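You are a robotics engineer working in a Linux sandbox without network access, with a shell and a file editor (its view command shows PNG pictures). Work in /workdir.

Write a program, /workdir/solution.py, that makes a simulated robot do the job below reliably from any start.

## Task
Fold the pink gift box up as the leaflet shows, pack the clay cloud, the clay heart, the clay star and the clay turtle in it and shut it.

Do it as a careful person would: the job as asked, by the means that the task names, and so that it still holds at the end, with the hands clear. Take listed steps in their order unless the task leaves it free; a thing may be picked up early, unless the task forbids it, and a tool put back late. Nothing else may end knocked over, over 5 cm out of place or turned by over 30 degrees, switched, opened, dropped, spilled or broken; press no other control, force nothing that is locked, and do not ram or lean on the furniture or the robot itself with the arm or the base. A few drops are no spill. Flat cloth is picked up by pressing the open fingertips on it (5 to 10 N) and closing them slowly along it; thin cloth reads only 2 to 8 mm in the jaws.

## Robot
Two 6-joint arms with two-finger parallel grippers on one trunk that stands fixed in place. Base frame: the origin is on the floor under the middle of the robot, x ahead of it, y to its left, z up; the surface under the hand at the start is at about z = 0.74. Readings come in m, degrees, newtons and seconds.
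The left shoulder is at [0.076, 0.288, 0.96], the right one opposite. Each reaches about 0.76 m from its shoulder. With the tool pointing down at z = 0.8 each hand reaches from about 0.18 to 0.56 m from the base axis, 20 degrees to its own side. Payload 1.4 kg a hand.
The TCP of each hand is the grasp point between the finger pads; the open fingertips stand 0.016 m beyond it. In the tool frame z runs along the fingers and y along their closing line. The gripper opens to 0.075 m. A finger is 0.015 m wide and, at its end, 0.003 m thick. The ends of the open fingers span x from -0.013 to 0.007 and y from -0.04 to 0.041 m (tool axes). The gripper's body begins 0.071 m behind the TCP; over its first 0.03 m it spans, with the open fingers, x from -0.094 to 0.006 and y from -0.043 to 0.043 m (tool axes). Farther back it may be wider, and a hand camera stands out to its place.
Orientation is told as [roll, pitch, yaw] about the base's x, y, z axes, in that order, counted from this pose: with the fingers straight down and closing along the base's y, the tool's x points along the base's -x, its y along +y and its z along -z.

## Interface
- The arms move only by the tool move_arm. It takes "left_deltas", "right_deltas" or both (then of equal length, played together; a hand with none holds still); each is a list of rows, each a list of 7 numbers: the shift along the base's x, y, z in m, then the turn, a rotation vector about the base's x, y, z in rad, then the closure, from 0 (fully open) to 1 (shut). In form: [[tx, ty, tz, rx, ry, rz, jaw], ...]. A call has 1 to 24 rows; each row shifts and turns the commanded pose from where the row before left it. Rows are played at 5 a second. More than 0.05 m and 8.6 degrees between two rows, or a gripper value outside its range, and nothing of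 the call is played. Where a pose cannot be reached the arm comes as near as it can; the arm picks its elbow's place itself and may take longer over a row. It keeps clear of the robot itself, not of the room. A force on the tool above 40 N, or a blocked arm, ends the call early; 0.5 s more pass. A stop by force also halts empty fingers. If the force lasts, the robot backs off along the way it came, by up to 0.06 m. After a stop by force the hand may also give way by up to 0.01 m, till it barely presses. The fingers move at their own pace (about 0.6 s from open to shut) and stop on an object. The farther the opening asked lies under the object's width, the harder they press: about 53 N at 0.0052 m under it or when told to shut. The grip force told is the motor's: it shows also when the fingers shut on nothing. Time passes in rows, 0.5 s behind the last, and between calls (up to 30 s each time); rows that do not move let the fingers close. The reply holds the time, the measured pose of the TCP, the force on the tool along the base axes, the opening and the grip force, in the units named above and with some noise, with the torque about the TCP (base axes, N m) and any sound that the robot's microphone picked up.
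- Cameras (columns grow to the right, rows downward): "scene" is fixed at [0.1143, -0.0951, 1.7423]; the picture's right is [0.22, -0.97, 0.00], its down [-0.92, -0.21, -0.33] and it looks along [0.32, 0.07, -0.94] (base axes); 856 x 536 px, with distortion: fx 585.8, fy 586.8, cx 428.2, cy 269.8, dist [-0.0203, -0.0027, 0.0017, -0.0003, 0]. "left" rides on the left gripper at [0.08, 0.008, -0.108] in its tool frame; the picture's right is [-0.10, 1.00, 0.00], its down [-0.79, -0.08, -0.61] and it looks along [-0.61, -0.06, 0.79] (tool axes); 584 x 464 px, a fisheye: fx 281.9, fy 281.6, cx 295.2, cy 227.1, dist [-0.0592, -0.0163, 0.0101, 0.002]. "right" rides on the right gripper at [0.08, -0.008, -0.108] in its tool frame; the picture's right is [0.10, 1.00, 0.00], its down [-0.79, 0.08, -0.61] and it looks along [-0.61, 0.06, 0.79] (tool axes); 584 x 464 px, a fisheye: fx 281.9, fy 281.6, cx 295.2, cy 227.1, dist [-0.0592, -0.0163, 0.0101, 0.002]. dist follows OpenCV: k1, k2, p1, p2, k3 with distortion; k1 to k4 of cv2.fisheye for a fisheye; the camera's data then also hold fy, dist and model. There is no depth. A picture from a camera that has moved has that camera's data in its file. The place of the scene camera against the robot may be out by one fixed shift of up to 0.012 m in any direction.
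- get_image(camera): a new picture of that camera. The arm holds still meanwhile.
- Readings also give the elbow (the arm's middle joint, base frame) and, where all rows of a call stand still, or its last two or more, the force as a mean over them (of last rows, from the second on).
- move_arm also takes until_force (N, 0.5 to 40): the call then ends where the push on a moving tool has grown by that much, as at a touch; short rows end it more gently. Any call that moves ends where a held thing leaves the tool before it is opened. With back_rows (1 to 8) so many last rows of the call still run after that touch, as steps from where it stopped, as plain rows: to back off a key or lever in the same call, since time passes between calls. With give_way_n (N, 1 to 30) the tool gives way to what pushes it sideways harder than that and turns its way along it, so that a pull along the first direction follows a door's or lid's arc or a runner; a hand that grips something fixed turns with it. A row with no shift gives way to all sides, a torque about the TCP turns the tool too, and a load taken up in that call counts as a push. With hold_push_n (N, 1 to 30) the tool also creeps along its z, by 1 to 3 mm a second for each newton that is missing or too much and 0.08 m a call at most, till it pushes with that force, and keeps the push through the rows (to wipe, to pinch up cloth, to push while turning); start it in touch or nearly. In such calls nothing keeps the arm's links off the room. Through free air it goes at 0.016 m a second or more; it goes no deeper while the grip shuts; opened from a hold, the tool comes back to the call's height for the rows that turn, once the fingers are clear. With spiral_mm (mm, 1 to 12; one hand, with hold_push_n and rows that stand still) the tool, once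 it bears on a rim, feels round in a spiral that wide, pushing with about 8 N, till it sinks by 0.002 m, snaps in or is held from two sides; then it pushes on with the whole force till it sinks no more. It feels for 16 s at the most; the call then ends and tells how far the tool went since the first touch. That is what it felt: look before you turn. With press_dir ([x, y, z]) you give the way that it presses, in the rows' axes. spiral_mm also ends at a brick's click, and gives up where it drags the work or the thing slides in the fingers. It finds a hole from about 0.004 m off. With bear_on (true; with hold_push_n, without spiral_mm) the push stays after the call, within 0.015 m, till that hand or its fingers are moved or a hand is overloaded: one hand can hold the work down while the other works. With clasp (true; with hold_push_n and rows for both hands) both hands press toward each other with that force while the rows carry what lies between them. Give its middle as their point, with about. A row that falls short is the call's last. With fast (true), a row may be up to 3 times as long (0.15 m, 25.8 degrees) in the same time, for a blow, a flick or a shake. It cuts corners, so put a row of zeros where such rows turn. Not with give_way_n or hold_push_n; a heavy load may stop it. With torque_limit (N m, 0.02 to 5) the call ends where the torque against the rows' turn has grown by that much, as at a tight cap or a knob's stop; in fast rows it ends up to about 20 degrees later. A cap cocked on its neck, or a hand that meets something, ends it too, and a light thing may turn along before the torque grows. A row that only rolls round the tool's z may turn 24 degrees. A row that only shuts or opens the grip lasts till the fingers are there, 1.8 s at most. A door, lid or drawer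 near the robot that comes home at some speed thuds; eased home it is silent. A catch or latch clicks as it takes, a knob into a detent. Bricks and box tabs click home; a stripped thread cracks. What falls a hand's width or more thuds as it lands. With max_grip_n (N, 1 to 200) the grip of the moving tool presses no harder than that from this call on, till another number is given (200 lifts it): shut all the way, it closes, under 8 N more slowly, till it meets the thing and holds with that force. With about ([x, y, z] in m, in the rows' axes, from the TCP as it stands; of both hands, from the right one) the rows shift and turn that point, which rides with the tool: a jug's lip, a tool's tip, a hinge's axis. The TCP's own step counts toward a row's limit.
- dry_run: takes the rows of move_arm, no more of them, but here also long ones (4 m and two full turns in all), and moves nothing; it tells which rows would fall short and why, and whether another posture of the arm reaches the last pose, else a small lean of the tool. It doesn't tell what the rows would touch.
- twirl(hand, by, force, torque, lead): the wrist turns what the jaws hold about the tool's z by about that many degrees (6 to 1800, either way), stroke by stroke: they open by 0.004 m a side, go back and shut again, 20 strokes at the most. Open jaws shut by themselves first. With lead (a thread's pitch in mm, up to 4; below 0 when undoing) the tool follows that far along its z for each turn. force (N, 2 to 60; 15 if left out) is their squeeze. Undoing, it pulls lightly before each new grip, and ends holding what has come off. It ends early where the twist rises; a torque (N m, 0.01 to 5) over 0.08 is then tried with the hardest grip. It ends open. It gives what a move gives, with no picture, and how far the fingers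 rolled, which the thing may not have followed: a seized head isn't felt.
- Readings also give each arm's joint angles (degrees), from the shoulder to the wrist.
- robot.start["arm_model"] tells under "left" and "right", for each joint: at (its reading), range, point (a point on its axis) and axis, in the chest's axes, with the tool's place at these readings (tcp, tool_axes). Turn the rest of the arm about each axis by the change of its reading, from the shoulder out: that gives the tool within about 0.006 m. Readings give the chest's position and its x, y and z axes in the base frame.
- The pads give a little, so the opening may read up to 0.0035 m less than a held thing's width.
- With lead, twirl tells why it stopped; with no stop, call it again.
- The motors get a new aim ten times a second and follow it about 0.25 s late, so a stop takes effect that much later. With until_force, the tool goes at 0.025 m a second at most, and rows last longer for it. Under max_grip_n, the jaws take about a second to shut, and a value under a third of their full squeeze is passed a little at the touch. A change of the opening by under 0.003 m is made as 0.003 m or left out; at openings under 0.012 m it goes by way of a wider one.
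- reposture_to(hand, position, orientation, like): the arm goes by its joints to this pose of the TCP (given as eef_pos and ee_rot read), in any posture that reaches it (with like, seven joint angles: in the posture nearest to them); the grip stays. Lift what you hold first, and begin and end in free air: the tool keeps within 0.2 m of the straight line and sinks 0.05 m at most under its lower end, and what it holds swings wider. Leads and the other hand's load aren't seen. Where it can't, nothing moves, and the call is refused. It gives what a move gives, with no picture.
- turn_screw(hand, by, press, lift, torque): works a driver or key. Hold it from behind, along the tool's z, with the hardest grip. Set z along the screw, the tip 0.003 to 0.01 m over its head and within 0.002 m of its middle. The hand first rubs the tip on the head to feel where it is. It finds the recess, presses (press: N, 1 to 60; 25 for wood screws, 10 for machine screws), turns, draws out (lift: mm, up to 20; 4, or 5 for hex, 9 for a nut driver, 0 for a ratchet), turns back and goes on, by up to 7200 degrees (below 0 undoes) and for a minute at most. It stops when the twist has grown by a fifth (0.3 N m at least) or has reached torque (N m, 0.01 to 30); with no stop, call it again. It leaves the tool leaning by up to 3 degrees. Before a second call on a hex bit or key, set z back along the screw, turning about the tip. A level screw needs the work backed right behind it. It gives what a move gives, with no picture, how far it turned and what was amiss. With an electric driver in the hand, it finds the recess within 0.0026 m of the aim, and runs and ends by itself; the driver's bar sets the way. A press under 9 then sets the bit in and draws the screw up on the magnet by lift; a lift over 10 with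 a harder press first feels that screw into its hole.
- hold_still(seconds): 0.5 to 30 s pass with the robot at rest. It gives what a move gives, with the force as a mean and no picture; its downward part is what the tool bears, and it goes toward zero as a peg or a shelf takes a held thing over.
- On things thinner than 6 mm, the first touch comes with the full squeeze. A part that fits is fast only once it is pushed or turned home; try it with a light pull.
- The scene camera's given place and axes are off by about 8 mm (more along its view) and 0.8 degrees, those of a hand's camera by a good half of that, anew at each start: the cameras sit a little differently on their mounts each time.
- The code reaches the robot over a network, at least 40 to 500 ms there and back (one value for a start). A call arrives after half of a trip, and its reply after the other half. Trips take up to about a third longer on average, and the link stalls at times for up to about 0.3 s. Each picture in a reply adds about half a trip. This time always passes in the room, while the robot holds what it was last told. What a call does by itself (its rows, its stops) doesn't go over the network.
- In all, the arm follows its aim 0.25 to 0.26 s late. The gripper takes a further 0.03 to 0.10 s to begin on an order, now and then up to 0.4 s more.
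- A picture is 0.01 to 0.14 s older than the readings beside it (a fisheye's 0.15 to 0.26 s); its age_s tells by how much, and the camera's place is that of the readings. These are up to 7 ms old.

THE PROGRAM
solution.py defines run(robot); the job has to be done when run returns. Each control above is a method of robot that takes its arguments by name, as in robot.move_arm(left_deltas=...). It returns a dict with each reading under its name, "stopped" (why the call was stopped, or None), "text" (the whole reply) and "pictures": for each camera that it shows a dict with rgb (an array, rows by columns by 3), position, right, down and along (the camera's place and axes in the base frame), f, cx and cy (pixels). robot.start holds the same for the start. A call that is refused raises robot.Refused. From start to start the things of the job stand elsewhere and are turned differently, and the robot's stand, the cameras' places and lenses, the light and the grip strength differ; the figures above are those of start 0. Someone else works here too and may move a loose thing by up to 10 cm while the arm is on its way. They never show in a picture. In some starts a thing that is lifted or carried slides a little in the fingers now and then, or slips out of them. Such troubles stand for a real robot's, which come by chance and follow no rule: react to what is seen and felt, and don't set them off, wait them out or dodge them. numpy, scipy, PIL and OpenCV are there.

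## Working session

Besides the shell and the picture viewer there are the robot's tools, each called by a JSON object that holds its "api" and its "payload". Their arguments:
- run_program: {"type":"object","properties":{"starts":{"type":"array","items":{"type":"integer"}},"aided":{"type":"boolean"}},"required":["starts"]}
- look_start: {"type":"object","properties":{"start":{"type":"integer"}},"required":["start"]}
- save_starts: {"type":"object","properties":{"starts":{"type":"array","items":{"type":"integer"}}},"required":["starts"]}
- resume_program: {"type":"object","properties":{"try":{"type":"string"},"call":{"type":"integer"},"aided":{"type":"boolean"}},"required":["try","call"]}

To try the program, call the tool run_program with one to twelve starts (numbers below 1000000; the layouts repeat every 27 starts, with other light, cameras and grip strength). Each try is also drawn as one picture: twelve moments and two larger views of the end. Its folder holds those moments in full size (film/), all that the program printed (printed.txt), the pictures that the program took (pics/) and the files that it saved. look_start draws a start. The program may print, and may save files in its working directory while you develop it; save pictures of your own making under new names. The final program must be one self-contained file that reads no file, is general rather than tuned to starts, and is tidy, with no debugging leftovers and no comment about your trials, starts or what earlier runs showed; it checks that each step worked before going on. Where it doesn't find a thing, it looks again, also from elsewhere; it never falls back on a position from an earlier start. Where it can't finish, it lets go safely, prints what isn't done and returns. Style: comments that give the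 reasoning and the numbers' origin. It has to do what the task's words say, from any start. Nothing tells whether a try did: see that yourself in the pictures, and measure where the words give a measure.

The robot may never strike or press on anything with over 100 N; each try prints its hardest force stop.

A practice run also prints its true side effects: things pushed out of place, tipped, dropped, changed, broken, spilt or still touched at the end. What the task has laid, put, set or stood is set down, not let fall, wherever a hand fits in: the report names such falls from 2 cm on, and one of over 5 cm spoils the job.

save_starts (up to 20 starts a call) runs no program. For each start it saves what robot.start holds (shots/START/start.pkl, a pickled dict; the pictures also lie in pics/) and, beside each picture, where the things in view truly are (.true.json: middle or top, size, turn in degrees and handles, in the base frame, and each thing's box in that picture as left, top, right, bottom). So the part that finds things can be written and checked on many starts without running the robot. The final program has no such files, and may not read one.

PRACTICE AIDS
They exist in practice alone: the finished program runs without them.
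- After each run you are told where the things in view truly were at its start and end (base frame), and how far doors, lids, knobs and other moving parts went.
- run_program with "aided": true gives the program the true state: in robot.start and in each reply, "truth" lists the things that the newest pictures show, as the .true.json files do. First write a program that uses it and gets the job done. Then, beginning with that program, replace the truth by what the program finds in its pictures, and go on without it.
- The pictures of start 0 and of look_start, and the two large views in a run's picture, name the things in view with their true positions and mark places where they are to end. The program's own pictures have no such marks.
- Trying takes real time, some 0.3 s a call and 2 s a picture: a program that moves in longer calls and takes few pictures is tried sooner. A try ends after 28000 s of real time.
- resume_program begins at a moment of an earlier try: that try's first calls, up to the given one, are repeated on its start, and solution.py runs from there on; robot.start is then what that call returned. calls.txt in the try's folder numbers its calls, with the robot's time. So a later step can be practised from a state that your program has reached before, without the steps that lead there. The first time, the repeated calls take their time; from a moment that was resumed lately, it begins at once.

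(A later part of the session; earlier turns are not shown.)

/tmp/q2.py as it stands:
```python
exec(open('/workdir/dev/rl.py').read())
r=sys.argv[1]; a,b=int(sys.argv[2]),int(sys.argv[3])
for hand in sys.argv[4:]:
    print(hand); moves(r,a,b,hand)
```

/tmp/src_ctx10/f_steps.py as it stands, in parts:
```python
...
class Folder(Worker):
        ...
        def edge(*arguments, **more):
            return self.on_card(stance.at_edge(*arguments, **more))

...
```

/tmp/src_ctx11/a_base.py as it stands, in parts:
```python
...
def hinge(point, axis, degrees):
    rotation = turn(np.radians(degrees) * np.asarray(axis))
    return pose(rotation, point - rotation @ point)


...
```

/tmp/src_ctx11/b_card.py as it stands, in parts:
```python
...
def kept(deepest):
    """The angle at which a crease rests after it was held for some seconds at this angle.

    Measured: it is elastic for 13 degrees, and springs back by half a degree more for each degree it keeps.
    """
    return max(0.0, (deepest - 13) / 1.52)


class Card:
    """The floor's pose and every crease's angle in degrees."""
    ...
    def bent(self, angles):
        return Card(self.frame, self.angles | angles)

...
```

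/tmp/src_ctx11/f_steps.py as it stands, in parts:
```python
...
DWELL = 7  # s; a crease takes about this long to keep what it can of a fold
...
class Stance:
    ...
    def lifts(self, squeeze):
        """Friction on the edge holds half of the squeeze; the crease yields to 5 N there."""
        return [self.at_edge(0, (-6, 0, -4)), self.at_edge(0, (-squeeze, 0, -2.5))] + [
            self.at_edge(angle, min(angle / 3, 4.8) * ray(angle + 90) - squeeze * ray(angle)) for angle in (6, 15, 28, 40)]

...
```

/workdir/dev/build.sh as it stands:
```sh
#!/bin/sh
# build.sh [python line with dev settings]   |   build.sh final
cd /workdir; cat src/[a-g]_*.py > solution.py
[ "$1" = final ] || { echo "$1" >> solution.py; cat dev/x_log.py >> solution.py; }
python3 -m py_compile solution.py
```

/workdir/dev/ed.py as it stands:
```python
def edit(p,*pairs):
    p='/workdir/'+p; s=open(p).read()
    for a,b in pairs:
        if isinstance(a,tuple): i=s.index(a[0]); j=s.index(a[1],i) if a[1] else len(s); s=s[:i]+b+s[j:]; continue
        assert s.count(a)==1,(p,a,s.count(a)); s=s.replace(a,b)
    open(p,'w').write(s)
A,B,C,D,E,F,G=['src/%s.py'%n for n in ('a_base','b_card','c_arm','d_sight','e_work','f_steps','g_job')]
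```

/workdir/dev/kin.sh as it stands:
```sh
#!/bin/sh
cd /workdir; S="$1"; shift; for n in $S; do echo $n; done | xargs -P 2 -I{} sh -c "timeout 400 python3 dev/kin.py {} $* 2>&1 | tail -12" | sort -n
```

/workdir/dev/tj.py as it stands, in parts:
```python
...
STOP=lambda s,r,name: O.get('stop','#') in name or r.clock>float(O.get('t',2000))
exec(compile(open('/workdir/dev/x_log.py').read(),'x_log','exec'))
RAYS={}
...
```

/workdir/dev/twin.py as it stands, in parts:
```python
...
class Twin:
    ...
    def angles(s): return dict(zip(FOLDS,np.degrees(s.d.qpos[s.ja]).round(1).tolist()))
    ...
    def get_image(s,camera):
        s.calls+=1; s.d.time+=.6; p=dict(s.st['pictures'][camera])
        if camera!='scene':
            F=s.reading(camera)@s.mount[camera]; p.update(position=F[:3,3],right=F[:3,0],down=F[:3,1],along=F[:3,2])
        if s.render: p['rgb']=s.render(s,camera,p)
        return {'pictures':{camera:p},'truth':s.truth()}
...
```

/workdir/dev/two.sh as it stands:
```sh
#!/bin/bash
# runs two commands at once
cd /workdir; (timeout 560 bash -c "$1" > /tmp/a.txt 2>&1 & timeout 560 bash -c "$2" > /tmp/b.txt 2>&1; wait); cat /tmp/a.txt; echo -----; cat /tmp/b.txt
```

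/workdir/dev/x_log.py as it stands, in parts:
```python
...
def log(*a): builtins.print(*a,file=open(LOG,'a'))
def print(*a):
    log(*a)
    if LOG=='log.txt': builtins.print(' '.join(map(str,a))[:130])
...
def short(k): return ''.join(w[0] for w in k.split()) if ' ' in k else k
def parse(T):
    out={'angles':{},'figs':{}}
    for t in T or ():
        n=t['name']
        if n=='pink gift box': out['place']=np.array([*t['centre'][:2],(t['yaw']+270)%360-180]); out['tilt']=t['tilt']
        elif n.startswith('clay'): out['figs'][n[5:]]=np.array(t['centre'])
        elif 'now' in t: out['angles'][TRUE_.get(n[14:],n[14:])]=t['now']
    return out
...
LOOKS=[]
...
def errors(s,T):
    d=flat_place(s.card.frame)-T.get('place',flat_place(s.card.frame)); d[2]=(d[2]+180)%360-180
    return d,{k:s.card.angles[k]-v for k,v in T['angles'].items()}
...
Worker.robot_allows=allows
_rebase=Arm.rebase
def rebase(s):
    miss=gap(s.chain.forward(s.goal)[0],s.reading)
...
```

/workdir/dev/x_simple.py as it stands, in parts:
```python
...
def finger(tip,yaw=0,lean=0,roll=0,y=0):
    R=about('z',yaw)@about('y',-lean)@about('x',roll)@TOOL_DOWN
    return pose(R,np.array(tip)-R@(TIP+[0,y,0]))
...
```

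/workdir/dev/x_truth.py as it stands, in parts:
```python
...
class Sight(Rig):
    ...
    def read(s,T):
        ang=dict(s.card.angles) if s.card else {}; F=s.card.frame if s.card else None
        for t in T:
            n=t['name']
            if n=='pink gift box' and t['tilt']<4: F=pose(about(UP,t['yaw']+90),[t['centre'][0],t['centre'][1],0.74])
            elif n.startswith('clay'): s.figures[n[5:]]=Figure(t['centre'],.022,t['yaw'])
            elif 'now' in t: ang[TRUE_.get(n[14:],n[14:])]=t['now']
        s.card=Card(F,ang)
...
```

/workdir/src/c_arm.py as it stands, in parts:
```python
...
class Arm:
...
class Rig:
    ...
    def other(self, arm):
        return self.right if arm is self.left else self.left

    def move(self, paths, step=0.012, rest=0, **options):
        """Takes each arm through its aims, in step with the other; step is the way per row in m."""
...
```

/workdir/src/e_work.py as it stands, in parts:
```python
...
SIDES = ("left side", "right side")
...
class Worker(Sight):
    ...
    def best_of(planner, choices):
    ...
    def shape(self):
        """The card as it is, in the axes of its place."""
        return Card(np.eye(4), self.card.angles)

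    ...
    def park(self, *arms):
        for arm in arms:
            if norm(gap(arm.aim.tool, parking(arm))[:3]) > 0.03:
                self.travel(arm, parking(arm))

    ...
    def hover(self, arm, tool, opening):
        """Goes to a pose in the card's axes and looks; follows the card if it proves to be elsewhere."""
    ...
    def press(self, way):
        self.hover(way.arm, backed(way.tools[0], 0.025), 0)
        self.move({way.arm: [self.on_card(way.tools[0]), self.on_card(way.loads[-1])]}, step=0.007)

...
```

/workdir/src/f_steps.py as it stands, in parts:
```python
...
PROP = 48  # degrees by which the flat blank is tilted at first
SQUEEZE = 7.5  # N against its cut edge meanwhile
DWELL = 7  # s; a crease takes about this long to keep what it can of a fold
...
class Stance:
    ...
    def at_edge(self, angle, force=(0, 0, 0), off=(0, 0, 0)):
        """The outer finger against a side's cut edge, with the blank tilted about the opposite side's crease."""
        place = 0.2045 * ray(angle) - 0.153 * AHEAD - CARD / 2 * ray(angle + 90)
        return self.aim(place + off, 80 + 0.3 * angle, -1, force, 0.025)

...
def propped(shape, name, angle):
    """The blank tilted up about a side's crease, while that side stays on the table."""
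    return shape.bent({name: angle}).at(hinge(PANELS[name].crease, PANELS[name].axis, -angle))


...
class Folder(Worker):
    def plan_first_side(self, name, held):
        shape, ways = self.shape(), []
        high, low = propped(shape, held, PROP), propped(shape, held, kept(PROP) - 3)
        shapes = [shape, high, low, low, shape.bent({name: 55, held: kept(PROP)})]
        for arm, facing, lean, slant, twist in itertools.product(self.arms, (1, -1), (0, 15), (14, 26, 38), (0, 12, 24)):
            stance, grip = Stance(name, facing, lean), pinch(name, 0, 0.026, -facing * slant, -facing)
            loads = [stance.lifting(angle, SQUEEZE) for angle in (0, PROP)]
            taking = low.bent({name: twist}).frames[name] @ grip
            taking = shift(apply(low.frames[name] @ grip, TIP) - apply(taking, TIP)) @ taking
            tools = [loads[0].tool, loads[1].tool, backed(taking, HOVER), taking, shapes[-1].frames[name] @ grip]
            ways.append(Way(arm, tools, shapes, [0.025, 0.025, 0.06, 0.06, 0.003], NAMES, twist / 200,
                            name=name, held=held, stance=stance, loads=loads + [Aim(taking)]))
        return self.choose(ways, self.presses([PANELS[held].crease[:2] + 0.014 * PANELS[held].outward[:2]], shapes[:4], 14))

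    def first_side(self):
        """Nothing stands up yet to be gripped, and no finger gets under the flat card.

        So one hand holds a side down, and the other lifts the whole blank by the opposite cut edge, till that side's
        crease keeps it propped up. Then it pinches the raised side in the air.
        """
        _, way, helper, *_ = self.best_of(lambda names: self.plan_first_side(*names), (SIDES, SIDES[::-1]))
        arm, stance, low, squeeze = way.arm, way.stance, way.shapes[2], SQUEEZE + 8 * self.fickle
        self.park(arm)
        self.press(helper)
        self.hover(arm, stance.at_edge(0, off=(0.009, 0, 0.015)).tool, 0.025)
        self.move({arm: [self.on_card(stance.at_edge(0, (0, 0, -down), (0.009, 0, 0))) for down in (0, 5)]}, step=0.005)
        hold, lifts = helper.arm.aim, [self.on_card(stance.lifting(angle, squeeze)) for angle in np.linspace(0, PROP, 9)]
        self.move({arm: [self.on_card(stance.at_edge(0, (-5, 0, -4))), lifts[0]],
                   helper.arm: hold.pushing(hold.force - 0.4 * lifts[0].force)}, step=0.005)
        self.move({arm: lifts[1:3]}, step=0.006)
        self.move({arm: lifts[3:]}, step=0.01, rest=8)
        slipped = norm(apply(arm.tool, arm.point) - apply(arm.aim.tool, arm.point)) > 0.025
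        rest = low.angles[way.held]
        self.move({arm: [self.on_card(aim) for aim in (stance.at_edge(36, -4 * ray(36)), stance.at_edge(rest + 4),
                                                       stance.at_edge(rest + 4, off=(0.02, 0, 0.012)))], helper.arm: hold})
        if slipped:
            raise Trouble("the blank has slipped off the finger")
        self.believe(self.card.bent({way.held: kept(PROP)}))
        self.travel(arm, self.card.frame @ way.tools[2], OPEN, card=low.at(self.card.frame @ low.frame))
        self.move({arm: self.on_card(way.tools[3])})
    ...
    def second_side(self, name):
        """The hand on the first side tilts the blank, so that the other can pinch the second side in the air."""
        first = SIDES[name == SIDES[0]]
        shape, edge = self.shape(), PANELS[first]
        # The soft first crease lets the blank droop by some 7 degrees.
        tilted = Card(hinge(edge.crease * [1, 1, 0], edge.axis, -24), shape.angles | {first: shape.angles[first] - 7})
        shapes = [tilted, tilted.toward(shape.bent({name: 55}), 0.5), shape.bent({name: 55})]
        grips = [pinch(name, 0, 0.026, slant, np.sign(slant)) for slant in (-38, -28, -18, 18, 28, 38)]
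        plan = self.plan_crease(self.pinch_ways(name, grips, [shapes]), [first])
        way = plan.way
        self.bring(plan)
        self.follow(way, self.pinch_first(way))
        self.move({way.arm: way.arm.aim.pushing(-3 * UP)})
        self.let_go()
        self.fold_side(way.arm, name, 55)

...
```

```bash
cd /workdir; sed -i 's/^SQUEEZE = 7.5 /SQUEEZE = 8.5 /; s/propped(shape, held, kept(PROP) - 3)/propped(shape, held, kept(PROP) - 5)/; s/SQUEEZE + 8 \* self.fickle/SQUEEZE + 4 * self.fickle/' src/f_steps.py; time dev/kin.sh "$(seq 0 26)" stop=ears | cut -c1-200
```

```text
0 ok 4s robot 297s puclas puheas putuas putuas pustas pustas rafisi:0.92 ralesi:0.45
1 ok 4s robot 276s puheas putuas putuas pustas pustas rafisi:0.73 rarisi:0.58
2 ok 4s robot 287s puheas puclas pustas pustas putuas putuas rafisi:0.92 rarisi:0.50
3 LEFT putting the heart aside 1s robot 112s putuas pustas puheas [no free place for the heart] puheas [no free place for the heart] puheas [no free place for the heart] puheas [no free place for the 
4 ok 5s robot 211s putuas pustas pustas rafisi:0.83 rarisi:0.41
5 ok 5s robot 268s puheas putuas putuas pustas pustas rafisi:0.94 rarisi:0.47
6 ok 4s robot 282s puheas puclas pustas pustas putuas putuas rafisi:0.92 ralesi:0.45
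7 ok 5s robot 296s puheas puclas pustas pustas putuas putuas rafisi:0.94 rarisi:0.22
8 ok 3s robot 229s puclas putuas pustas pustas rafisi:1.00 rarisi:0.42
9 ok 4s robot 288s puclas puheas pustas pustas putuas putuas rafisi:0.90 rarisi:0.49
10 ok 4s robot 262s puclas pustas pustas putuas putuas rafisi:0.94 ralesi:0.45
11 ok 3s robot 273s puclas pustas pustas putuas putuas rafisi:0.91 ralesi:0.44
12 ok 4s robot 276s puclas puheas pustas pustas putuas putuas rafisi:1.00 ralesi:0.42
13 ok 4s robot 250s puheas pustas pustas putuas putuas rafisi:1.00 rarisi:0.52
14 ok 4s robot 265s puheas puclas putuas pustas pustas rafisi:1.00 rarisi:0.47
15 ok 5s robot 262s puheas pustas pustas putuas putuas rafisi:1.00 ralesi:0.46
16 ok 4s robot 267s puclas putuas putuas pustas pustas rafisi:0.93 rarisi:0.47
17 ok 4s robot 289s puclas puheas pustas pustas putuas putuas rafisi:0.90 rarisi:0.58
18 ok 4s robot 280s puclas puheas pustas pustas putuas putuas rafisi:0.92 ralesi:0.46
19 ok 3s robot 196s puclas putuas pustas rafisi:0.92 rarisi:0.48
20 ok 4s robot 259s puclas puheas putuas pustas pustas rafisi:0.93 rarisi:0.47
21 ok 4s robot 288s puheas puclas pustas pustas putuas putuas rafisi:0.93 ralesi:0.42
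22 ok 3s robot 262s puclas pustas pustas putuas putuas rafisi:0.84 ralesi:0.46
23 ok 4s robot 292s puheas puclas putuas putuas pustas pustas rafisi:0.91 rarisi:0.50
24 ok 4s robot 280s puclas puheas pustas pustas putuas putuas rafisi:0.86 ralesi:0.43
25 ok 3s robot 281s puheas puclas pustas pustas putuas putuas rafisi:0.90 ralesi:0.46
26 ok 3s robot 308s puheas puclas pustas pustas putuas putuas putuas rafisi:0.66 ralesi:0.43
real	0m59.108s
user	1m54.576s
sys	0m2.057s
```

```bash
cd /workdir; dev/build.sh "GUARD=True; RESUME=[('039_start0',178),('039_start5',158)]; STOP=lambda s,r,name: len(TROUBLES)>=2"
```

```text
(no output)
```

{"api": "resume_program", "payload": {"try": "039_start5", "call": 158, "aided": true}}

```text
start 5: the program ran to its end; ended at 453 s after 82 calls; force stops 0; side effects: none; picture: runs/043_start5/film.png
truly, at the start (base frame, m): pink gift box middle [0.371, 0.045, 0.741], turned -103.0 degrees; clay cloud middle [0.484, 0.327, 0.749], turned 79.0 degrees; pink gift box inside top [0.373, 0.045, 0.743], turned -103.0 degrees; clay heart middle [0.391, 0.229, 0.749], turned -161.0 degrees; clay star middle [0.471, -0.209, 0.749], turned 44.0 degrees; clay turtle middle [0.549, -0.179, 0.749], turned 47.0 degrees; pink gift box right side middle [0.347, -0.054, 0.741], turned to -0.0 degrees (shut 90.0, open 0.0); pink gift box left side middle [0.394, 0.144, 0.741], turned to -0.0 degrees (shut 90.0, open 0.0); pink gift box left front ear middle [0.29, 0.169, 0.741], turned to -0.0 degrees (shut 90.0, open 0.0); pink gift box right front ear middle [0.243, -0.029, 0.741], turned to -0.0 degrees (shut 90.0, open 0.0); pink gift box right back ear middle [0.451, -0.079, 0.741], turned to 0.0 degrees (shut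 90.0, open 0.0); pink gift box front wall middle [0.267, 0.07, 0.741], turned to -0.0 degrees (shut 90.0, open 0.0); pink gift box wall top middle [0.238, 0.076, 0.741], turned to -0.0 degrees (shut 90.0, open 0.0); pink gift box left back ear middle [0.498, 0.12, 0.741], turned to 0.0 degrees (shut 90.0, open 0.0); pink gift box inner wall middle [0.211, 0.083, 0.741], turned to 0.0 degrees (shut 90.0, open 0.0); pink gift box back wall middle [0.475, 0.02, 0.741], turned to -0.0 degrees (shut 90.0, open 0.0)
truly, at the end (base frame, m): pink gift box middle [0.374, 0.038, 0.742], turned -94.0 degrees; clay cloud middle [0.484, 0.327, 0.749], turned 79.0 degrees; pink gift box inside top [0.375, 0.038, 0.743], turned -94.0 degrees; clay heart middle [0.26, 0.414, 0.749], turned -84.0 degrees; clay star middle [0.417, 0.413, 0.749], turned -78.0 degrees; clay turtle middle [0.342, 0.403, 0.749], turned 30.0 degrees; pink gift box left front ear middle [0.272, 0.126, 0.767], turned to -1.1 degrees (shut 90.0, open 0.0); pink gift box left side middle [0.379, 0.118, 0.767], turned to 83.3 degrees (shut 90.0, open 0.0); pink gift box right front ear middle [0.259, -0.054, 0.749], turned to 0.2 degrees (shut 90.0, open 0.0); pink gift box inner wall middle [0.209, 0.051, 0.742], turned to -0.0 degrees (shut 90.0, open 0.0); pink gift box wall top middle [0.238, 0.049, 0.742], turned to 0.0 degrees (shut 90.0, open 0.0); pink gift box front wall middle [0.267, 0.046, 0.742], turned to 0.2 degrees (shut 90.0, open 0.0); pink gift box right side middle [0.366, -0.062, 0.749], turned to 17.7 degrees (shut 90.0, open 0.0); pink gift box left back ear middle [0.486, 0.11, 0.767], turned to -1.1 degrees (shut 90.0, open 0.0); pink gift box right back ear middle [0.472, -0.07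, 0.749], turned to 0.5 degrees (shut 90.0, open 0.0); pink gift box back wall middle [0.48, 0.03, 0.742], turned to 0.4 degrees (shut 90.0, open 0.0)
truly, parts that move: pink gift box right side turns from 90 (shut) to 0 (open) degrees: -0 at the start, -0 to 44.4 on the way, 17.7 at the end; pink gift box left side turns from 90 (shut) to 0 (open) degrees: -0 at the start, -0 to 142.8 on the way, 83.3 at the end; pink gift box left front ear turns from 90 (shut) to 0 (open) degrees: -0 at the start, -13.8 to -0 on the way, -1.1 at the end; pink gift box right front ear turns from 90 (shut) to 0 (open) degrees: -0 at the start, -0 to 0.2 on the way, 0.2 at the end; pink gift box right back ear turns from 90 (shut) to 0 (open) degrees: 0 at the start, 0 to 0.5 on the way, 0.5 at the end; pink gift box front wall turns from 90 (shut) to 0 (open) degrees: -0 at the start, -0 to 2.7 on the way, 0.2 at the end; pink gift box wall top turns from 90 (shut) to 0 (open) degrees: -0 at the start, -0 to -0 on the way, 0 at the end; pink gift box left back ear turns from 90 (shut) to 0 (open) degrees: 0 at the start, -14 to 0 on the way, -1.1 at the end
Trouble in raising the first side: the blank has slipped off the finger
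Trouble in raising the right side: the right hand has no hold of the card
DEV STOP before raising the right side
```

```bash
cd /workdir; cat runs/043_start5/log.txt; python /tmp/q2.py 043_start5 165 174 left | cut -c1-170;  python /tmp/q2.py 043_start5 190 232 left right | cut -c1-170
```

```text
resumed ('039_start5', 158)
  state [  0.373   0.045 -12.991] 
  figs heart [267 417][0 0] star [412 410][0 0] turtle [340 403][0 0] cloud [483 327][0 0]
STEP 158 t=0 raising the first side
   plan left side left [  0.37   0.04 -12.99] score 0.96 (None, 0.04) 2.1s
   refused by dry run
   plan right side right [  0.37   0.04 -12.99] score 0.03 (None, 0.0) 1.0s
   look 165 r ok 137/0 [1 0 0] 
   look 169 l ok 116/4 [ 2 -1  0] 
Trouble in raising the first side: the blank has slipped off the finger
   at 175 [('first_side', 1550)]
   look 183 s ok 33/0 x13 [5 2 0] rs=4-10
   look 186 l ok 180/0 [ 2 -1  0] 
   look 190 r ok 193/0 [3 0 0] 
  state [  0.367   0.04  -12.873] rs=3
  figs heart [267 409][ 7 -5] star [414 406][-3 -7] turtle [343 398][ 1 -5] cloud [485 322][ 1 -5]
STEP 191 t=347 raising the first side
   plan left side left [  0.37   0.04 -12.87] score 0.88 (None, 0.08) 2.9s
   look 195 r ok 186/4 [2 0 0] 
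   look 199 l ok 89/7 x4 [ 3 -6  0] tilt 2 
   plan  left [  0.37   0.03 -13.17] score 0.86 None 0.0s
  state [  0.366   0.034 -13.173] ls=84 rs=23
STEP 214 t=408 raising the right side
   plan right side right [ 0.39  0.03 -3.17] score 0.93 ('left side', 0) 1.5s
   look 220 r ok 121/1 [3 0 0] 
Trouble in raising the right side: the right hand has no hold of the card
   at 223 [('<lambda>', 2046), ('side', 1665), ('second_side', 1653), ('pinch_first', 1623), ('clamp', 1354), ('check_grip', 1359)]
   look 232 s ok 30/0 x13 [2 3 0] ls=83+4 rs=18-6
   look 235 l ok 241/1 [ 2 -1  0] 
   look 239 r ok 174/1 [2 0 0] 
  state [ 0.376  0.038 -4.133] ls=83 rs=18
STEP 240 t=453 raising the right side
DEV STOP before raising the right side
left
166 first_side/press tip [249. 319. 210.] off [-1. -1. -0.] z [ 0.08  0.01 -1.  ] q [ -6. -13. 119.  70.  91.  -2.] F [0. 0. 0.] [1.2, 0.4, -0.1] op 50.6 g 0.0
167 hover/travel tip [407. 164.  21.] off [ 1. -2.  2.] z [ 0.22 -0.22 -0.95] q [ 17.  31. 115.  18.  82.   0.] F [0. 0. 0.] [-1.8, 1.0, 0.4] op 26.6 g 0.1
168 picture/wait tip [407. 164.  21.] off [ 1. -2.  2.] z [ 0.22 -0.22 -0.95] q [ 17.  31. 115.  18.  82.   0.] F [0. 0. 0.] [-0.8, 0.6, 0.6] op 26.6 g 0.1
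170 _run_code/first_side tip [403. 166.   2.] off [-4.  1. -2.] z [ 0.2  -0.21 -0.96] q [ 17.  34. 115.  16.  82.   0.] F [ 0.  0. -5.] [-1.3, 0.8, 8.8] op 26.6 g 0.1
171 _run_code/first_side tip [401. 151.   5.] off [-4. -4.  1.] z [ 0.2  -0.25 -0.95] q [ 18.  34. 115.  16.  80.   2.] F [-2. -8. -2.] [-0.3, 8.2, -0.4] op 24.6 g 3.6
172 _run_code/first_side tip [400. 147.  42.] off [-4. -4. -4.] z [ 0.21 -0.19 -0.96] q [ 21.  29. 112.  24.  85.   4.] F [-2. -8. -1.] [0.7, 8.8, -1.3] op 24.6 g 3.7
173 _run_code/first_side tip [381.  75. 121.] off [ -9. -16. -32.] z [ 0.21 -0.18 -0.96] q [ 33.  24. 100.  42.  88.  13.] F [-2. -7. -5.] [-0.7, 0.8, -1.1] op 24.0 g 0.1
174 _run_code/first_side tip [377.  54. 144.] off [-12. -36.  -9.] z [ 0.22 -0.12 -0.97] q [37. 25. 91. 50. 92. 17.] F [-2. -7. -5.] [-2.2, 2.4, -0.6] op 24.0 g 0.0
left
191 park/travel tip [247. 319. 211.] off [-3. -1.  1.] z [ 0.08  0.02 -1.  ] q [ -6. -14. 119.  71.  91.  -1.] F [0. 0. 0.] [2.5, 0.9, 0.6] op 74.6 g 0.0
193 hover/travel tip [247. 319. 211.] off [-3. -1.  1.] z [ 0.08  0.02 -1.  ] q [ -6. -14. 119.  71.  91.  -1.] F [0. 0. 0.] [1.7, -0.4, 0.4] op 74.6 g 0.1
194 picture/wait tip [247. 319. 211.] off [-3. -1.  1.] z [ 0.08  0.02 -1.  ] q [ -6. -14. 119.  71.  91.  -1.] F [0. 0. 0.] [2.0, -0.5, 1.6] op 74.6 g 0.1
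196 first_side/press tip [246. 319. 211.] off [-3. -1.  1.] z [ 0.08  0.02 -1.  ] q [ -6. -14. 119.  71.  91.  -1.] F [0. 0. 0.] [1.2, -0.6, 0.8] op 74.6 g 0.0
197 hover/travel tip [402. 159.  21.] off [ 3. -1.  2.] z [ 0.23 -0.23 -0.95] q [ 18.  30. 116.  17.  82.   2.] F [0. 0. 0.] [0.2, -0.8, 1.3] op 27.0 g 0.1
198 picture/wait tip [402. 159.  20.] off [ 3. -1.  1.] z [ 0.23 -0.23 -0.95] q [ 18.  30. 116.  17.  82.   2.] F [0. 0. 0.] [-1.8, 1.0, 0.6] op 24.2 g 0.0
200 _run_code/first_side tip [397. 158.   2.] off [-3.  4. -2.] z [ 0.2  -0.21 -0.96] q [ 19.  34. 116.  16.  83.   2.] F [ 0.  0. -5.] [0.3, 0.5, 6.6] op 24.0 g 0.1
201 _run_code/first_side tip [395. 143.   4.] off [-3. -3.  0.] z [ 0.2  -0.24 -0.95] q [ 20.  34. 116.  15.  82.   4.] F [-2. -9. -2.] [0.9, 9.3, 0.0] op 25.0 g 4.2
202 _run_code/first_side tip [394. 139.  43.] off [-3. -2. -2.] z [ 0.22 -0.18 -0.96] q [ 23.  28. 113.  24.  86.   5.] F [-2. -9. -1.] [1.5, 8.6, -0.9] op 25.0 g 4.2
203 _run_code/first_side tip [385. 104. 123.] off [  2.  23. -30.] z [ 0.24 -0.04 -0.97] q [32. 23. 99. 46. 96. 12.] F [-2. -7. -6.] [0.2, 9.0, 3.5] op 24.8 g 3.6
204 _run_code/first_side tip [379.  81. 149.] off [-3. -0. -4.] z [ 0.26  0.02 -0.97] q [ 37.  25.  91.  54. 101.  16.] F [-2. -7. -6.] [-0.6, 10.2, 3.2] op 24.8 g 3.9
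205 _run_code/first_side tip [396. 153.  88.] off [-3.  2. -3.] z [ 0.23 -0.11 -0.97] q [ 23.  23. 108.  35.  90.   4.] F [0. 0. 0.] [3.6, -1.2, -0.1] op 24.2 g 0.0
206 first_side/travel tip [370. 167.  68.] off [2. 2. 1.] z [ 0.43 -0.87 -0.24] q [ -8.  41. 147. -58.  23.  36.] F [0. 0. 0.] [-1.1, -0.3, 0.9] op 75.0 g 0.1
207 _run_code/first_side tip [389. 126.  57.] off [2. 0. 0.] z [ 0.43 -0.87 -0.25] q [  0.  47. 143. -70.  30.  46.] F [0. 0. 0.] [-1.3, 1.0, 1.4] op 75.0 g 0.0
208 first_side/clamp tip [391. 127.  55.] off [ 4.  2. -1.] z [ 0.44 -0.87 -0.24] q [  0.  48. 143. -71.  31.  47.] F [0. 0. 0.] [-0.8, 4.2, 2.4] op 1.9 g 53.2
209 first_side/lift_off tip [391. 127.  56.] off [ 4.  1. -1.] z [ 0.44 -0.87 -0.24] q [  0.  48. 143. -72.  31.  47.] F [0. 0. 0.] [-0.8, 2.2, 1.2] op 1.9 g 52.9
210 _run_code/first_side tip [383. 123.  22.] off [-3. -1. -1.] z [ 0.49 -0.59 -0.64] q [ 14.  28. 146. -37.  63.  18.] F [ 0.  0. -2.] [0.6, 1.7, 0.5] op 2.1 g 53.0
211 park/travel tip [383. 122.  22.] off [-3. -1. -1.] z [ 0.49 -0.59 -0.64] q [ 14.  28. 146. -37.  64.  18.] F [ 0.  0. -2.] [0.5, 0.9, -0.1] op 2.1 g 52.8
212 first_side/fold_side tip [379.  81.  19.] off [ 1. -7.  3.] z [ 0.75  0.47 -0.47] q [ 58.  52. 101.  28. 153.  20.] F [ 0.  0. -3.] [-1.0, 3.9, 6.0] op 2.2 g 52.8
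213 fold_side/wait tip [379.  81.  18.] off [ 1. -7.  1.] z [ 0.75  0.47 -0.47] q [ 58.  52. 100.  28. 153.  19.] F [ 0.  0. -3.] [-0.2, 2.9, 6.1] op 2.1 g 53.0
214 first_side/fold_side tip [386. 112.  29.] off [2. 0. 1.] z [ 0.58 -0.23 -0.78] q [ 32.  21. 140. -18.  97.  13.] F [0. 0. 0.] [0.5, -0.9, 0.2] op 1.9 g 53.1
216 second_side/bring tip [389. 112.  28.] off [-1. -1.  1.] z [ 0.61 -0.13 -0.78] q [ 34.  21. 138. -16. 104.  22.] F [0. 0. 0.] [-1.5, 2.0, 0.7] op 1.9 g 52.8
217 second_side/pinch_first tip [388. 112.  27.] off [-2. -2.  0.] z [ 0.61 -0.13 -0.78] q [ 34.  22. 138. -16. 104.  22.] F [ 0.  0. -3.] [2.3, -0.4, 2.9] op 1.9 g 53.1
218 hover/travel tip [388. 112.  27.] off [-2. -1. -0.] z [ 0.61 -0.13 -0.78] q [ 34.  22. 138. -16. 104.  22.] F [ 0.  0. -3.] [0.0, -0.2, 4.0] op 1.9 g 52.8
219 picture/wait tip [388. 112.  27.] off [-2. -1. -0.] z [ 0.61 -0.13 -0.78] q [ 34.  22. 138. -16. 104.  22.] F [ 0.  0. -3.] [0.1, -0.9, 4.3] op 1.9 g 52.8
221 second_side/pinch_first tip [391. 128.  22.] off [0. 1. 0.] z [ 0.59 -0.51 -0.63] q [ 15.  29. 149. -45.  70.  28.] F [0. 0. 0.] [1.1, -0.6, 2.1] op 1.9 g 53.2
222 second_side/pinch_first tip [391. 129.  22.] off [0. 1. 0.] z [ 0.59 -0.51 -0.63] q [ 15.  29. 149. -45.  70.  28.] F [0. 0. 0.] [0.8, -1.1, 2.3] op 1.9 g 52.7
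223 pinch_first/clamp tip [391. 129.  22.] off [0. 1. 0.] z [ 0.59 -0.51 -0.63] q [ 15.  29. 149. -45.  70.  28.] F [0. 0. 0.] [0.8, -0.1, 2.4] op 1.9 g 52.7
224 withdraw/withdraw tip [391. 129.  22.] off [0. 2. 0.] z [ 0.59 -0.51 -0.63] q [ 15.  29. 149. -45.  70.  28.] F [0. 0. 0.] [0.4, -0.8, 1.7] op 1.9 g 52.8
225 withdraw/withdraw tip [391. 129.  22.] off [-0.  0.  0.] z [ 0.59 -0.51 -0.63] q [ 15.  29. 150. -45.  70.  28.] F [0. 0. 0.] [1.6, -0.3, -0.6] op 1.9 g 53.4
226 withdraw/withdraw tip [386. 115.  28.] off [2. 0. 1.] z [ 0.61 -0.14 -0.78] q [ 33.  21. 140. -17. 104.  22.] F [0. 0. 0.] [-2.2, 2.1, -1.3] op 1.9 g 52.8
227 withdraw/open_and_leave tip [386. 115.  28.] off [2. 0. 1.] z [ 0.61 -0.14 -0.78] q [ 33.  21. 140. -17. 104.  22.] F [0. 0. 0.] [-0.8, 1.0, -0.1] op 1.9 g 52.6
228 open_and_leave/jaws tip [386. 115.  29.] off [ 2. -0.  1.] z [ 0.61 -0.14 -0.78] q [ 33.  21. 139. -16. 104.  22.] F [0. 0. 0.] [-1.7, 0.2, -1.0] op 30.1 g 0.1
229 withdraw/open_and_leave tip [355. 121.  61.] off [-1.  0. -1.] z [ 0.61 -0.13 -0.78] q [ 36.   9. 144.  -8. 105.  24.] F [0. 0. 0.] [1.6, -0.7, -0.8] op 30.1 g 0.0
230 park/travel tip [250. 321. 210.] off [-0.  1.  0.] z [ 0.09  0.01 -1.  ] q [ -6. -13. 118.  70.  91.  -2.] F [0. 0. 0.] [0.6, -0.1, 2.3] op 30.1 g 0.0
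231 park/travel tip [249. 321. 210.] off [-1.  1. -0.] z [ 0.09  0.01 -1.  ] q [ -6. -13. 118.  70.  91.  -2.] F [0. 0. 0.] [0.5, -0.1, 0.9] op 30.1 g 0.0
right
191 park/travel tip [ 250. -318.  211.] off [0. 2. 1.] z [ 0.09 -0.01 -1.  ] q [ -6. -12. 117.  71.  89.   5.] F [0. 0. 0.] [1.8, 0.3, 1.8] op 74.9 g 0.1
193 hover/travel tip [346. -55.  31.] off [1. 3. 4.] z [ 0.09  0.41 -0.91] q [ 32.  30. 115.  18.  72.   3.] F [0. 0. 0.] [-1.4, -1.5, -0.6] op 33.0 g 0.2
194 picture/wait tip [348. -54.  32.] off [3. 4. 4.] z [ 0.09  0.41 -0.91] q [ 32.  30. 115.  18.  72.   3.] F [0. 0. 0.] [-0.7, -1.2, -1.2] op 15.0 g 0.1
196 first_side/press tip [344. -53.   2.] off [-2. -5. -3.] z [ 0.08  0.38 -0.92] q [ 33.  35. 115.  15.  73.   4.] F [  0.   0. -14.] [-0.3, 1.6, 12.4] op 0.0 g 0.0
197 hover/travel tip [344. -53.   2.] off [-2. -5. -3.] z [ 0.08  0.38 -0.92] q [ 33.  35. 115.  15.  73.   4.] F [  0.   0. -14.] [0.6, 0.4, 13.9] op 0.0 g 0.1
198 picture/wait tip [344. -53.   2.] off [-2. -5. -3.] z [ 0.08  0.38 -0.92] q [ 33.  35. 115.  15.  73.   4.] F [  0.   0. -14.] [0.5, 0.9, 15.2] op 0.0 g 0.1
200 _run_code/first_side tip [344. -53.   2.] off [-2. -5. -3.] z [ 0.08  0.38 -0.92] q [ 33.  35. 115.  15.  73.   4.] F [  0.   0. -14.] [-0.2, 0.5, 13.3] op 0.0 g 0.1
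201 _run_code/first_side tip [343. -51.   3.] off [-2. -2. -2.] z [ 0.08  0.39 -0.92] q [ 33.  35. 115.  15.  73.   4.] F [  1.   3. -13.] [-2.0, -4.7, 11.1] op 0.0 g 0.0
202 _run_code/first_side tip [343. -51.   3.] off [-2. -2. -2.] z [ 0.08  0.39 -0.92] q [ 33.  35. 115.  15.  73.   4.] F [  1.   3. -13.] [-1.2, -3.8, 11.7] op 0.0 g 0.1
203 _run_code/first_side tip [343. -51.   3.] off [-2. -3. -2.] z [ 0.08  0.39 -0.92] q [ 33.  35. 115.  15.  73.   4.] F [  1.   3. -13.] [-0.7, -4.3, 11.1] op 0.0 g 0.0
204 _run_code/first_side tip [343. -51.   3.] off [-2. -3. -2.] z [ 0.08  0.39 -0.92] q [ 33.  35. 115.  15.  73.   4.] F [  1.   3. -13.] [-0.9, -4.0, 10.6] op 0.0 g 0.0
205 _run_code/first_side tip [345. -55.   1.] off [-1. -6. -4.] z [ 0.08  0.38 -0.92] q [ 32.  35. 115.  15.  73.   4.] F [  0.   0. -14.] [0.9, 1.3, 13.8] op 0.0 g 0.1
206 first_side/travel tip [345. -55.   1.] off [-1. -6. -4.] z [ 0.08  0.38 -0.92] q [ 32.  35. 115.  15.  73.   4.] F [  0.   0. -14.] [0.8, 1.8, 13.4] op 0.0 g 0.1
207 _run_code/first_side tip [345. -55.   1.] off [-1. -6. -4.] z [ 0.08  0.38 -0.92] q [ 32.  35. 115.  14.  73.   4.] F [  0.   0. -14.] [0.2, 1.1, 13.8] op 0.0 g 0.1
208 first_side/clamp tip [345. -55.   1.] off [-1. -7. -4.] z [ 0.08  0.38 -0.92] q [ 32.  35. 115.  15.  73.   4.] F [  0.   0. -14.] [1.4, 1.9, 15.0] op 0.0 g 0.0
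209 first_side/lift_off tip [344. -59.  27.] off [ 1. -0. -1.] z [ 0.09  0.4  -0.91] q [ 32.  31. 116.  18.  72.   3.] F [0. 0. 0.] [1.5, 2.5, -1.7] op 0.0 g 0.1
210 _run_code/first_side tip [343. -60.  27.] off [-0. -2. -1.] z [ 0.08  0.4  -0.91] q [ 32.  30. 116.  18.  72.   3.] F [0. 0. 0.] [1.3, 1.8, -0.7] op 0.0 g 0.1
211 park/travel tip [ 247. -319.  208.] off [-3.  1. -2.] z [ 0.07 -0.   -1.  ] q [ -7. -12. 118.  71.  89.   4.] F [0. 0. 0.] [0.1, 1.7, -1.4] op 0.0 g 0.2
212 first_side/fold_side tip [ 248. -319.  208.] off [-2.  1. -2.] z [ 0.08 -0.   -1.  ] q [ -7. -13. 118.  71.  89.   4.] F [0. 0. 0.] [0.9, 0.4, -0.6] op 0.0 g 0.1
213 fold_side/wait tip [ 248. -319.  208.] off [-2.  1. -2.] z [ 0.08 -0.   -1.  ] q [ -7. -13. 118.  71.  89.   4.] F [0. 0. 0.] [-0.1, 1.9, -0.5] op 0.0 g 0.1
214 first_side/fold_side tip [ 248. -319.  208.] off [-2.  1. -2.] z [ 0.08 -0.01 -1.  ] q [ -7. -13. 118.  71.  89.   4.] F [0. 0. 0.] [0.7, 0.5, -1.2] op 0.0 g 0.1
216 second_side/bring tip [ 248. -319.  208.] off [-2.  1. -2.] z [ 0.08 -0.01 -1.  ] q [ -7. -13. 118.  71.  89.   4.] F [0. 0. 0.] [0.8, 0.2, -0.8] op 0.0 g 0.3
217 second_side/pinch_first tip [ 248. -319.  209.] off [-2.  1. -1.] z [ 0.08 -0.01 -1.  ] q [ -7. -13. 118.  71.  89.   4.] F [0. 0. 0.] [0.9, 0.8, -0.7] op 0.0 g 0.1
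218 hover/travel tip [364. -76. 113.] off [-1. -1. -1.] z [ 0.35  0.63 -0.69] q [ 19.  11. 135.  -2.  60.  40.] F [0. 0. 0.] [0.1, -1.4, 1.1] op 75.0 g 0.0
219 picture/wait tip [364. -76. 113.] off [-1. -1. -1.] z [ 0.35  0.63 -0.7 ] q [ 19.  11. 135.  -2.  60.  40.] F [0. 0. 0.] [-0.3, -0.6, 1.8] op 75.0 g 0.1
221 second_side/pinch_first tip [364. -75. 113.] off [-2. -1. -1.] z [ 0.34  0.63 -0.69] q [ 19.  11. 135.  -2.  60.  40.] F [0. 0. 0.] [0.6, -0.9, 1.7] op 75.0 g 0.0
222 second_side/pinch_first tip [373. -45.  82.] off [ 0.  0. -0.] z [ 0.35  0.63 -0.69] q [ 24.  20. 133. -12.  64.  45.] F [0. 0. 0.] [-1.0, -1.4, 2.1] op 75.0 g 0.0
223 pinch_first/clamp tip [374. -43.  83.] off [1. 1. 0.] z [ 0.35  0.63 -0.69] q [ 24.  20. 133. -12.  64.  45.] F [0. 0. 0.] [-1.0, -1.0, 0.2] op 0.0 g 40.4
224 withdraw/withdraw tip [375. -43.  83.] off [1. 0. 1.] z [ 0.36  0.63 -0.69] q [ 24.  20. 133. -12.  64.  45.] F [0. 0. 0.] [-1.4, -0.7, 0.6] op 0.0 g 40.7
225 withdraw/withdraw tip [375. -43.  83.] off [1. 0. 1.] z [ 0.36  0.63 -0.69] q [ 24.  20. 133. -12.  64.  45.] F [0. 0. 0.] [-1.2, 0.0, 1.0] op 0.0 g 40.9
226 withdraw/withdraw tip [375. -43.  83.] off [1. 0. 1.] z [ 0.36  0.63 -0.69] q [ 24.  20. 133. -12.  64.  45.] F [0. 0. 0.] [-0.9, -0.5, 1.1] op 0.0 g 41.0
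227 withdraw/open_and_leave tip [375. -43.  83.] off [1. 0. 1.] z [ 0.36  0.63 -0.69] q [ 24.  20. 133. -12.  64.  45.] F [0. 0. 0.] [-1.2, -1.0, 1.3] op 0.0 g 40.7
228 open_and_leave/jaws tip [375. -43.  83.] off [1. 1. 1.] z [ 0.36  0.63 -0.69] q [ 24.  20. 133. -12.  64.  45.] F [0. 0. 0.] [-1.2, -0.9, -0.2] op 0.0 g 40.6
229 withdraw/open_and_leave tip [375. -43.  83.] off [1. 1. 1.] z [ 0.36  0.63 -0.69] q [ 24.  20. 133. -12.  64.  45.] F [0. 0. 0.] [0.1, -0.8, 1.3] op 0.0 g 40.9
230 park/travel tip [375. -43.  84.] off [1. 1. 1.] z [ 0.36  0.63 -0.69] q [ 24.  20. 133. -12.  64.  45.] F [0. 0. 0.] [-0.3, -1.1, 0.4] op 0.0 g 40.9
231 park/travel tip [ 249. -319.  211.] off [-1.  1.  1.] z [ 0.09 -0.01 -1.  ] q [ -7. -13. 118.  71.  89.   4.] F [0. 0. 0.] [0.2, 0.8, -0.8] op 0.0 g 40.7
```

View /workdir/runs/043_start5/film.png

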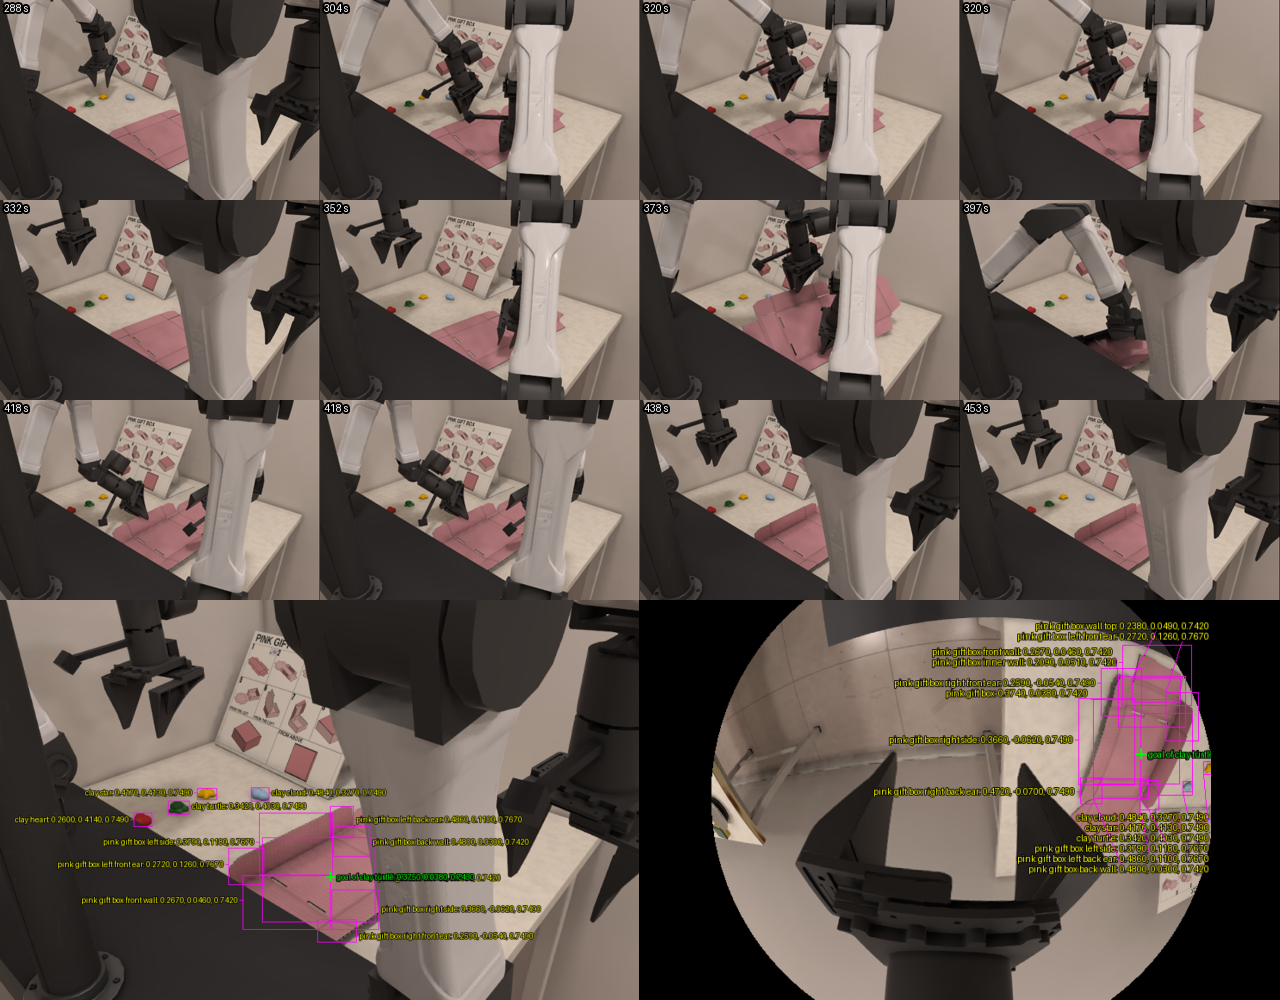

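```bash
cd /workdir; ls runs/043_start5/film/ runs/043_start5/; python - <<'EOF'
import cv2,glob,numpy as np
F=sorted(glob.glob('/workdir/runs/043_start5/film/*'))
ims=[cv2.imread(f) for f in F]; print([i.shape for i in ims][:3])
cv2.imwrite('/workdir/pics/a.jpg',np.hstack([cv2.resize(ims[6],(800,500)),cv2.resize(ims[9],(800,500))]))
EOF
grep -n "def crease\|stiff\|yield\|0\.25\|plast" dev/twin.py | head -20
```

```text
runs/043_start5/:
calls.txt
film
film.png
job158.pkl
job191.pkl
job214.pkl
job240.pkl
log.pkl
log.txt
pics
printed.txt
solution.py

runs/043_start5/film/:
00_288s.png
01_304s.png
02_320s.png
03_320s.png
04_332s.png
05_352s.png
06_373s.png
07_397s.png
08_418s.png
09_418s.png
10_438s.png
11_453s.png
[(400, 640, 3), (400, 640, 3), (400, 640, 3)]
19:    def __init__(s,n,box=None,angles=None,err=1.0,mu=.4,fmu=.62,cmu=.35,seed=None,figs=None,stiff=1.0,keep=.6):
63:        s.M=np.array([.24*stiff*LEN.get(k,158 if 'side' in k else 140 if 'wing' in k else 52)/158 for k in FOLDS])
84:            m.qpos_spring[s.ja]=np.radians(p); m.jnt_stiffness[s.jid]=k; mujoco.mj_step(m,d,5)
```

View /workdir/pics/a.jpg

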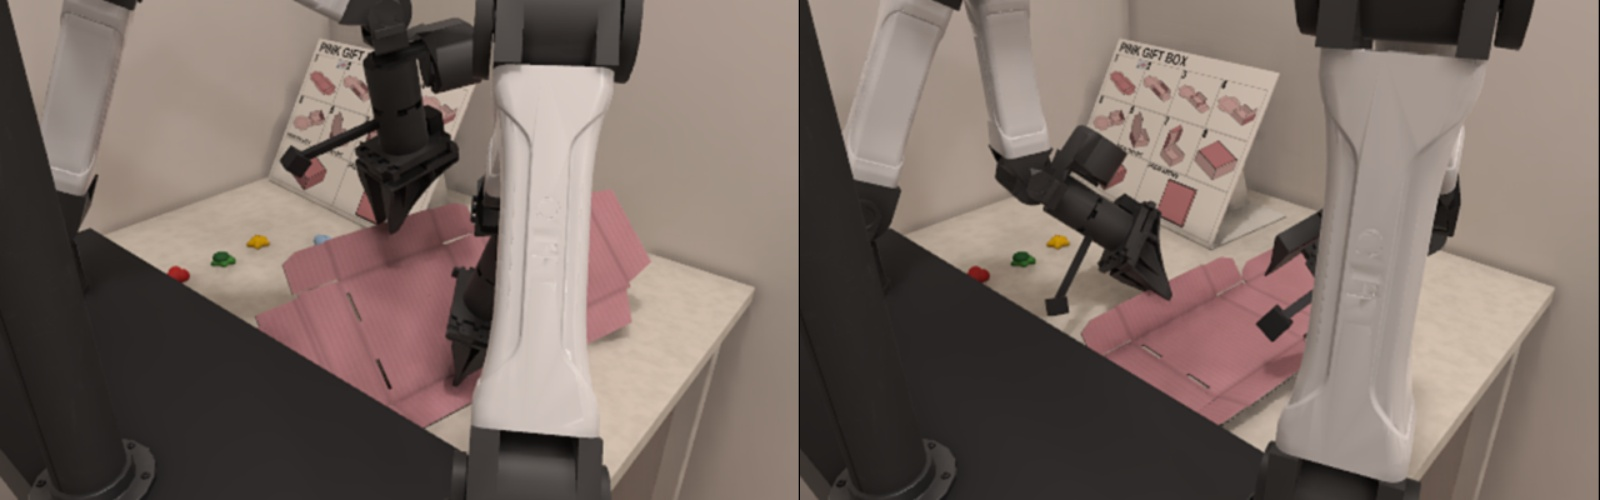

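```bash
cd /workdir
cat > /tmp/e1.py <<'EOF'
exec(open('/workdir/dev/ed.py').read())
edit(F,("SQUEEZE = 8.5 ","SQUEEZE = 10.5 "),
("""        shapes = [shape, high, low, low, shape.bent({name: 55, held: kept(PROP)})]
""","""        shapes = [propped(shape, held, 0), high, low, low, shape.bent({name: 55, held: kept(PROP)})]
"""),
("""        _, way, helper, *_ = self.best_of(lambda names: self.plan_first_side(*names), (SIDES, SIDES[::-1]))
""","""        pairs = [pair for pair in (SIDES, SIDES[::-1]) if self.card.angles[pair[0]] < self.card.angles[pair[1]] + 6]
        _, way, helper, *_ = self.best_of(lambda pair: self.plan_first_side(*pair), pairs)
"""),
("""        self.park(arm)
        self.press(helper)
        self.hover(arm, stance.at_edge(0, off=(0.009, 0, 0.015)).tool, 0.025)
""","""        self.park(helper.arm)
        self.hover(arm, stance.at_edge(0, off=(0.02, 0, 0.025)).tool, 0.025)
        self.press(helper)
"""),
("""        self.move({arm: lifts[1:3]}, step=0.006)
        self.move({arm: lifts[3:]}, step=0.01, rest=8)
""","""        self.move({arm: lifts[1:]}, step=0.005, rest=6)
"""),
("""        # The soft first crease lets the blank droop by some 7 degrees.
        tilted = Card(hinge(edge.crease * [1, 1, 0], edge.axis, -24), shape.angles | {first: shape.angles[first] - 7})
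""","""        # The first crease is soft now, and lets the blank droop by some 20 degrees.
        tilted = Card(hinge(edge.crease * [1, 1, 0], edge.axis, -20), shape.angles | {first: shape.angles[first] - 20})
"""))
s=open('/workdir/dev/x_log.py').read()
s=s.replace("_rebase=Arm.rebase\n","""def peek(s,arm,tag):
    s.robot.get_image(camera=arm.name if arm else 'scene'); T=parse(s.robot.truth); LOOKS.append(dict(n=s.robot.n,cam=arm.name if arm else 'scene',pic=s.robot.pic,truth=T,arms={a.name:(a.joints,a.goal,a.offsets,a.mount,a.opening,a.wanted_opening) for a in s.arms}))
    d,da=errors(s,T); log('   peek',s.robot.n,tag,(d*[1e3,1e3,1]).round().astype(int),'tilt',T.get('tilt'),' '.join('%s=%.0f'%(short(k),v) for k,v in T['angles'].items() if abs(v)>3))
if globals().get('PEEK'):
    def wrap(cls,name,when):
        f=getattr(cls,name)
        def g(s,*a,**k):
            if name=='wait':
                f(s,*a,**k)
                if a[0]>=DWELL: peek(s,s.holder and s.other(s.holder.arm) if 'crease' in [x.name for x in traceback.extract_stack()] else s.holder and s.holder.arm,'dwell')
                return
            peek(s,a[0],name); return f(s,*a,**k)
        setattr(cls,name,g)
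    wrap(Worker,'clamp',0); wrap(Rig,'wait',1)
_rebase=Arm.rebase
""")
open('/workdir/dev/x_log.py','w').write(s)
EOF
python /tmp/e1.py; dev/two.sh "python dev/u4.py 5 0 2 .373 .045 -13" "dev/kin.sh '0 7 11 14 22 26' stop=ears" | cut -c1-200;  dev/build.sh "GUARD=True; PEEK=True; RESUME=[('039_start0',178),('039_start5',158)]; STOP=lambda s,r,name: len(TROUBLES)>=2"
```

```text
    plan  left [  0.37   0.04 -23.  ] score 0.94 [1.0, 1.0] cost 0.00 None 2.2s
side1  0-23 t=61 [  0.37    0.046 -22.638] ls=82 rs=18 
    plan right side right [ 0.37  0.04 -3.  ] score 0.92 [1.0, 1.0, 1.0] cost 0.00 ('left side', 0) 0.4s
side2 FAILED Trouble('the right hand has no hold of the card') [('side', 241), ('second_side', 229), ('pinch_first', 199), ('clamp', 300), ('check_grip', 305)] ls=77 rs=18 {'left side|left finger1': 4
side2  23-31 t=75 [0.373 0.075 3.782] ls=77 rs=18 
wall 15.766202449798584
-----
0 ok 6s robot 302s puclas puheas putuas putuas pustas pustas rafisi:0.92 ralesi:0.45
7 ok 7s robot 297s puheas puclas pustas pustas putuas putuas rafisi:0.94 rarisi:0.22
11 ok 4s robot 280s puclas pustas pustas putuas putuas rafisi:0.91 ralesi:0.44
14 ok 5s robot 270s puheas puclas putuas pustas pustas rafisi:1.00 rarisi:0.31
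22 ok 4s robot 270s puclas pustas pustas putuas putuas rafisi:0.84 ralesi:0.46
26 ok 4s robot 316s puheas puclas pustas pustas putuas putuas putuas rafisi:0.66 ralesi:0.43
```

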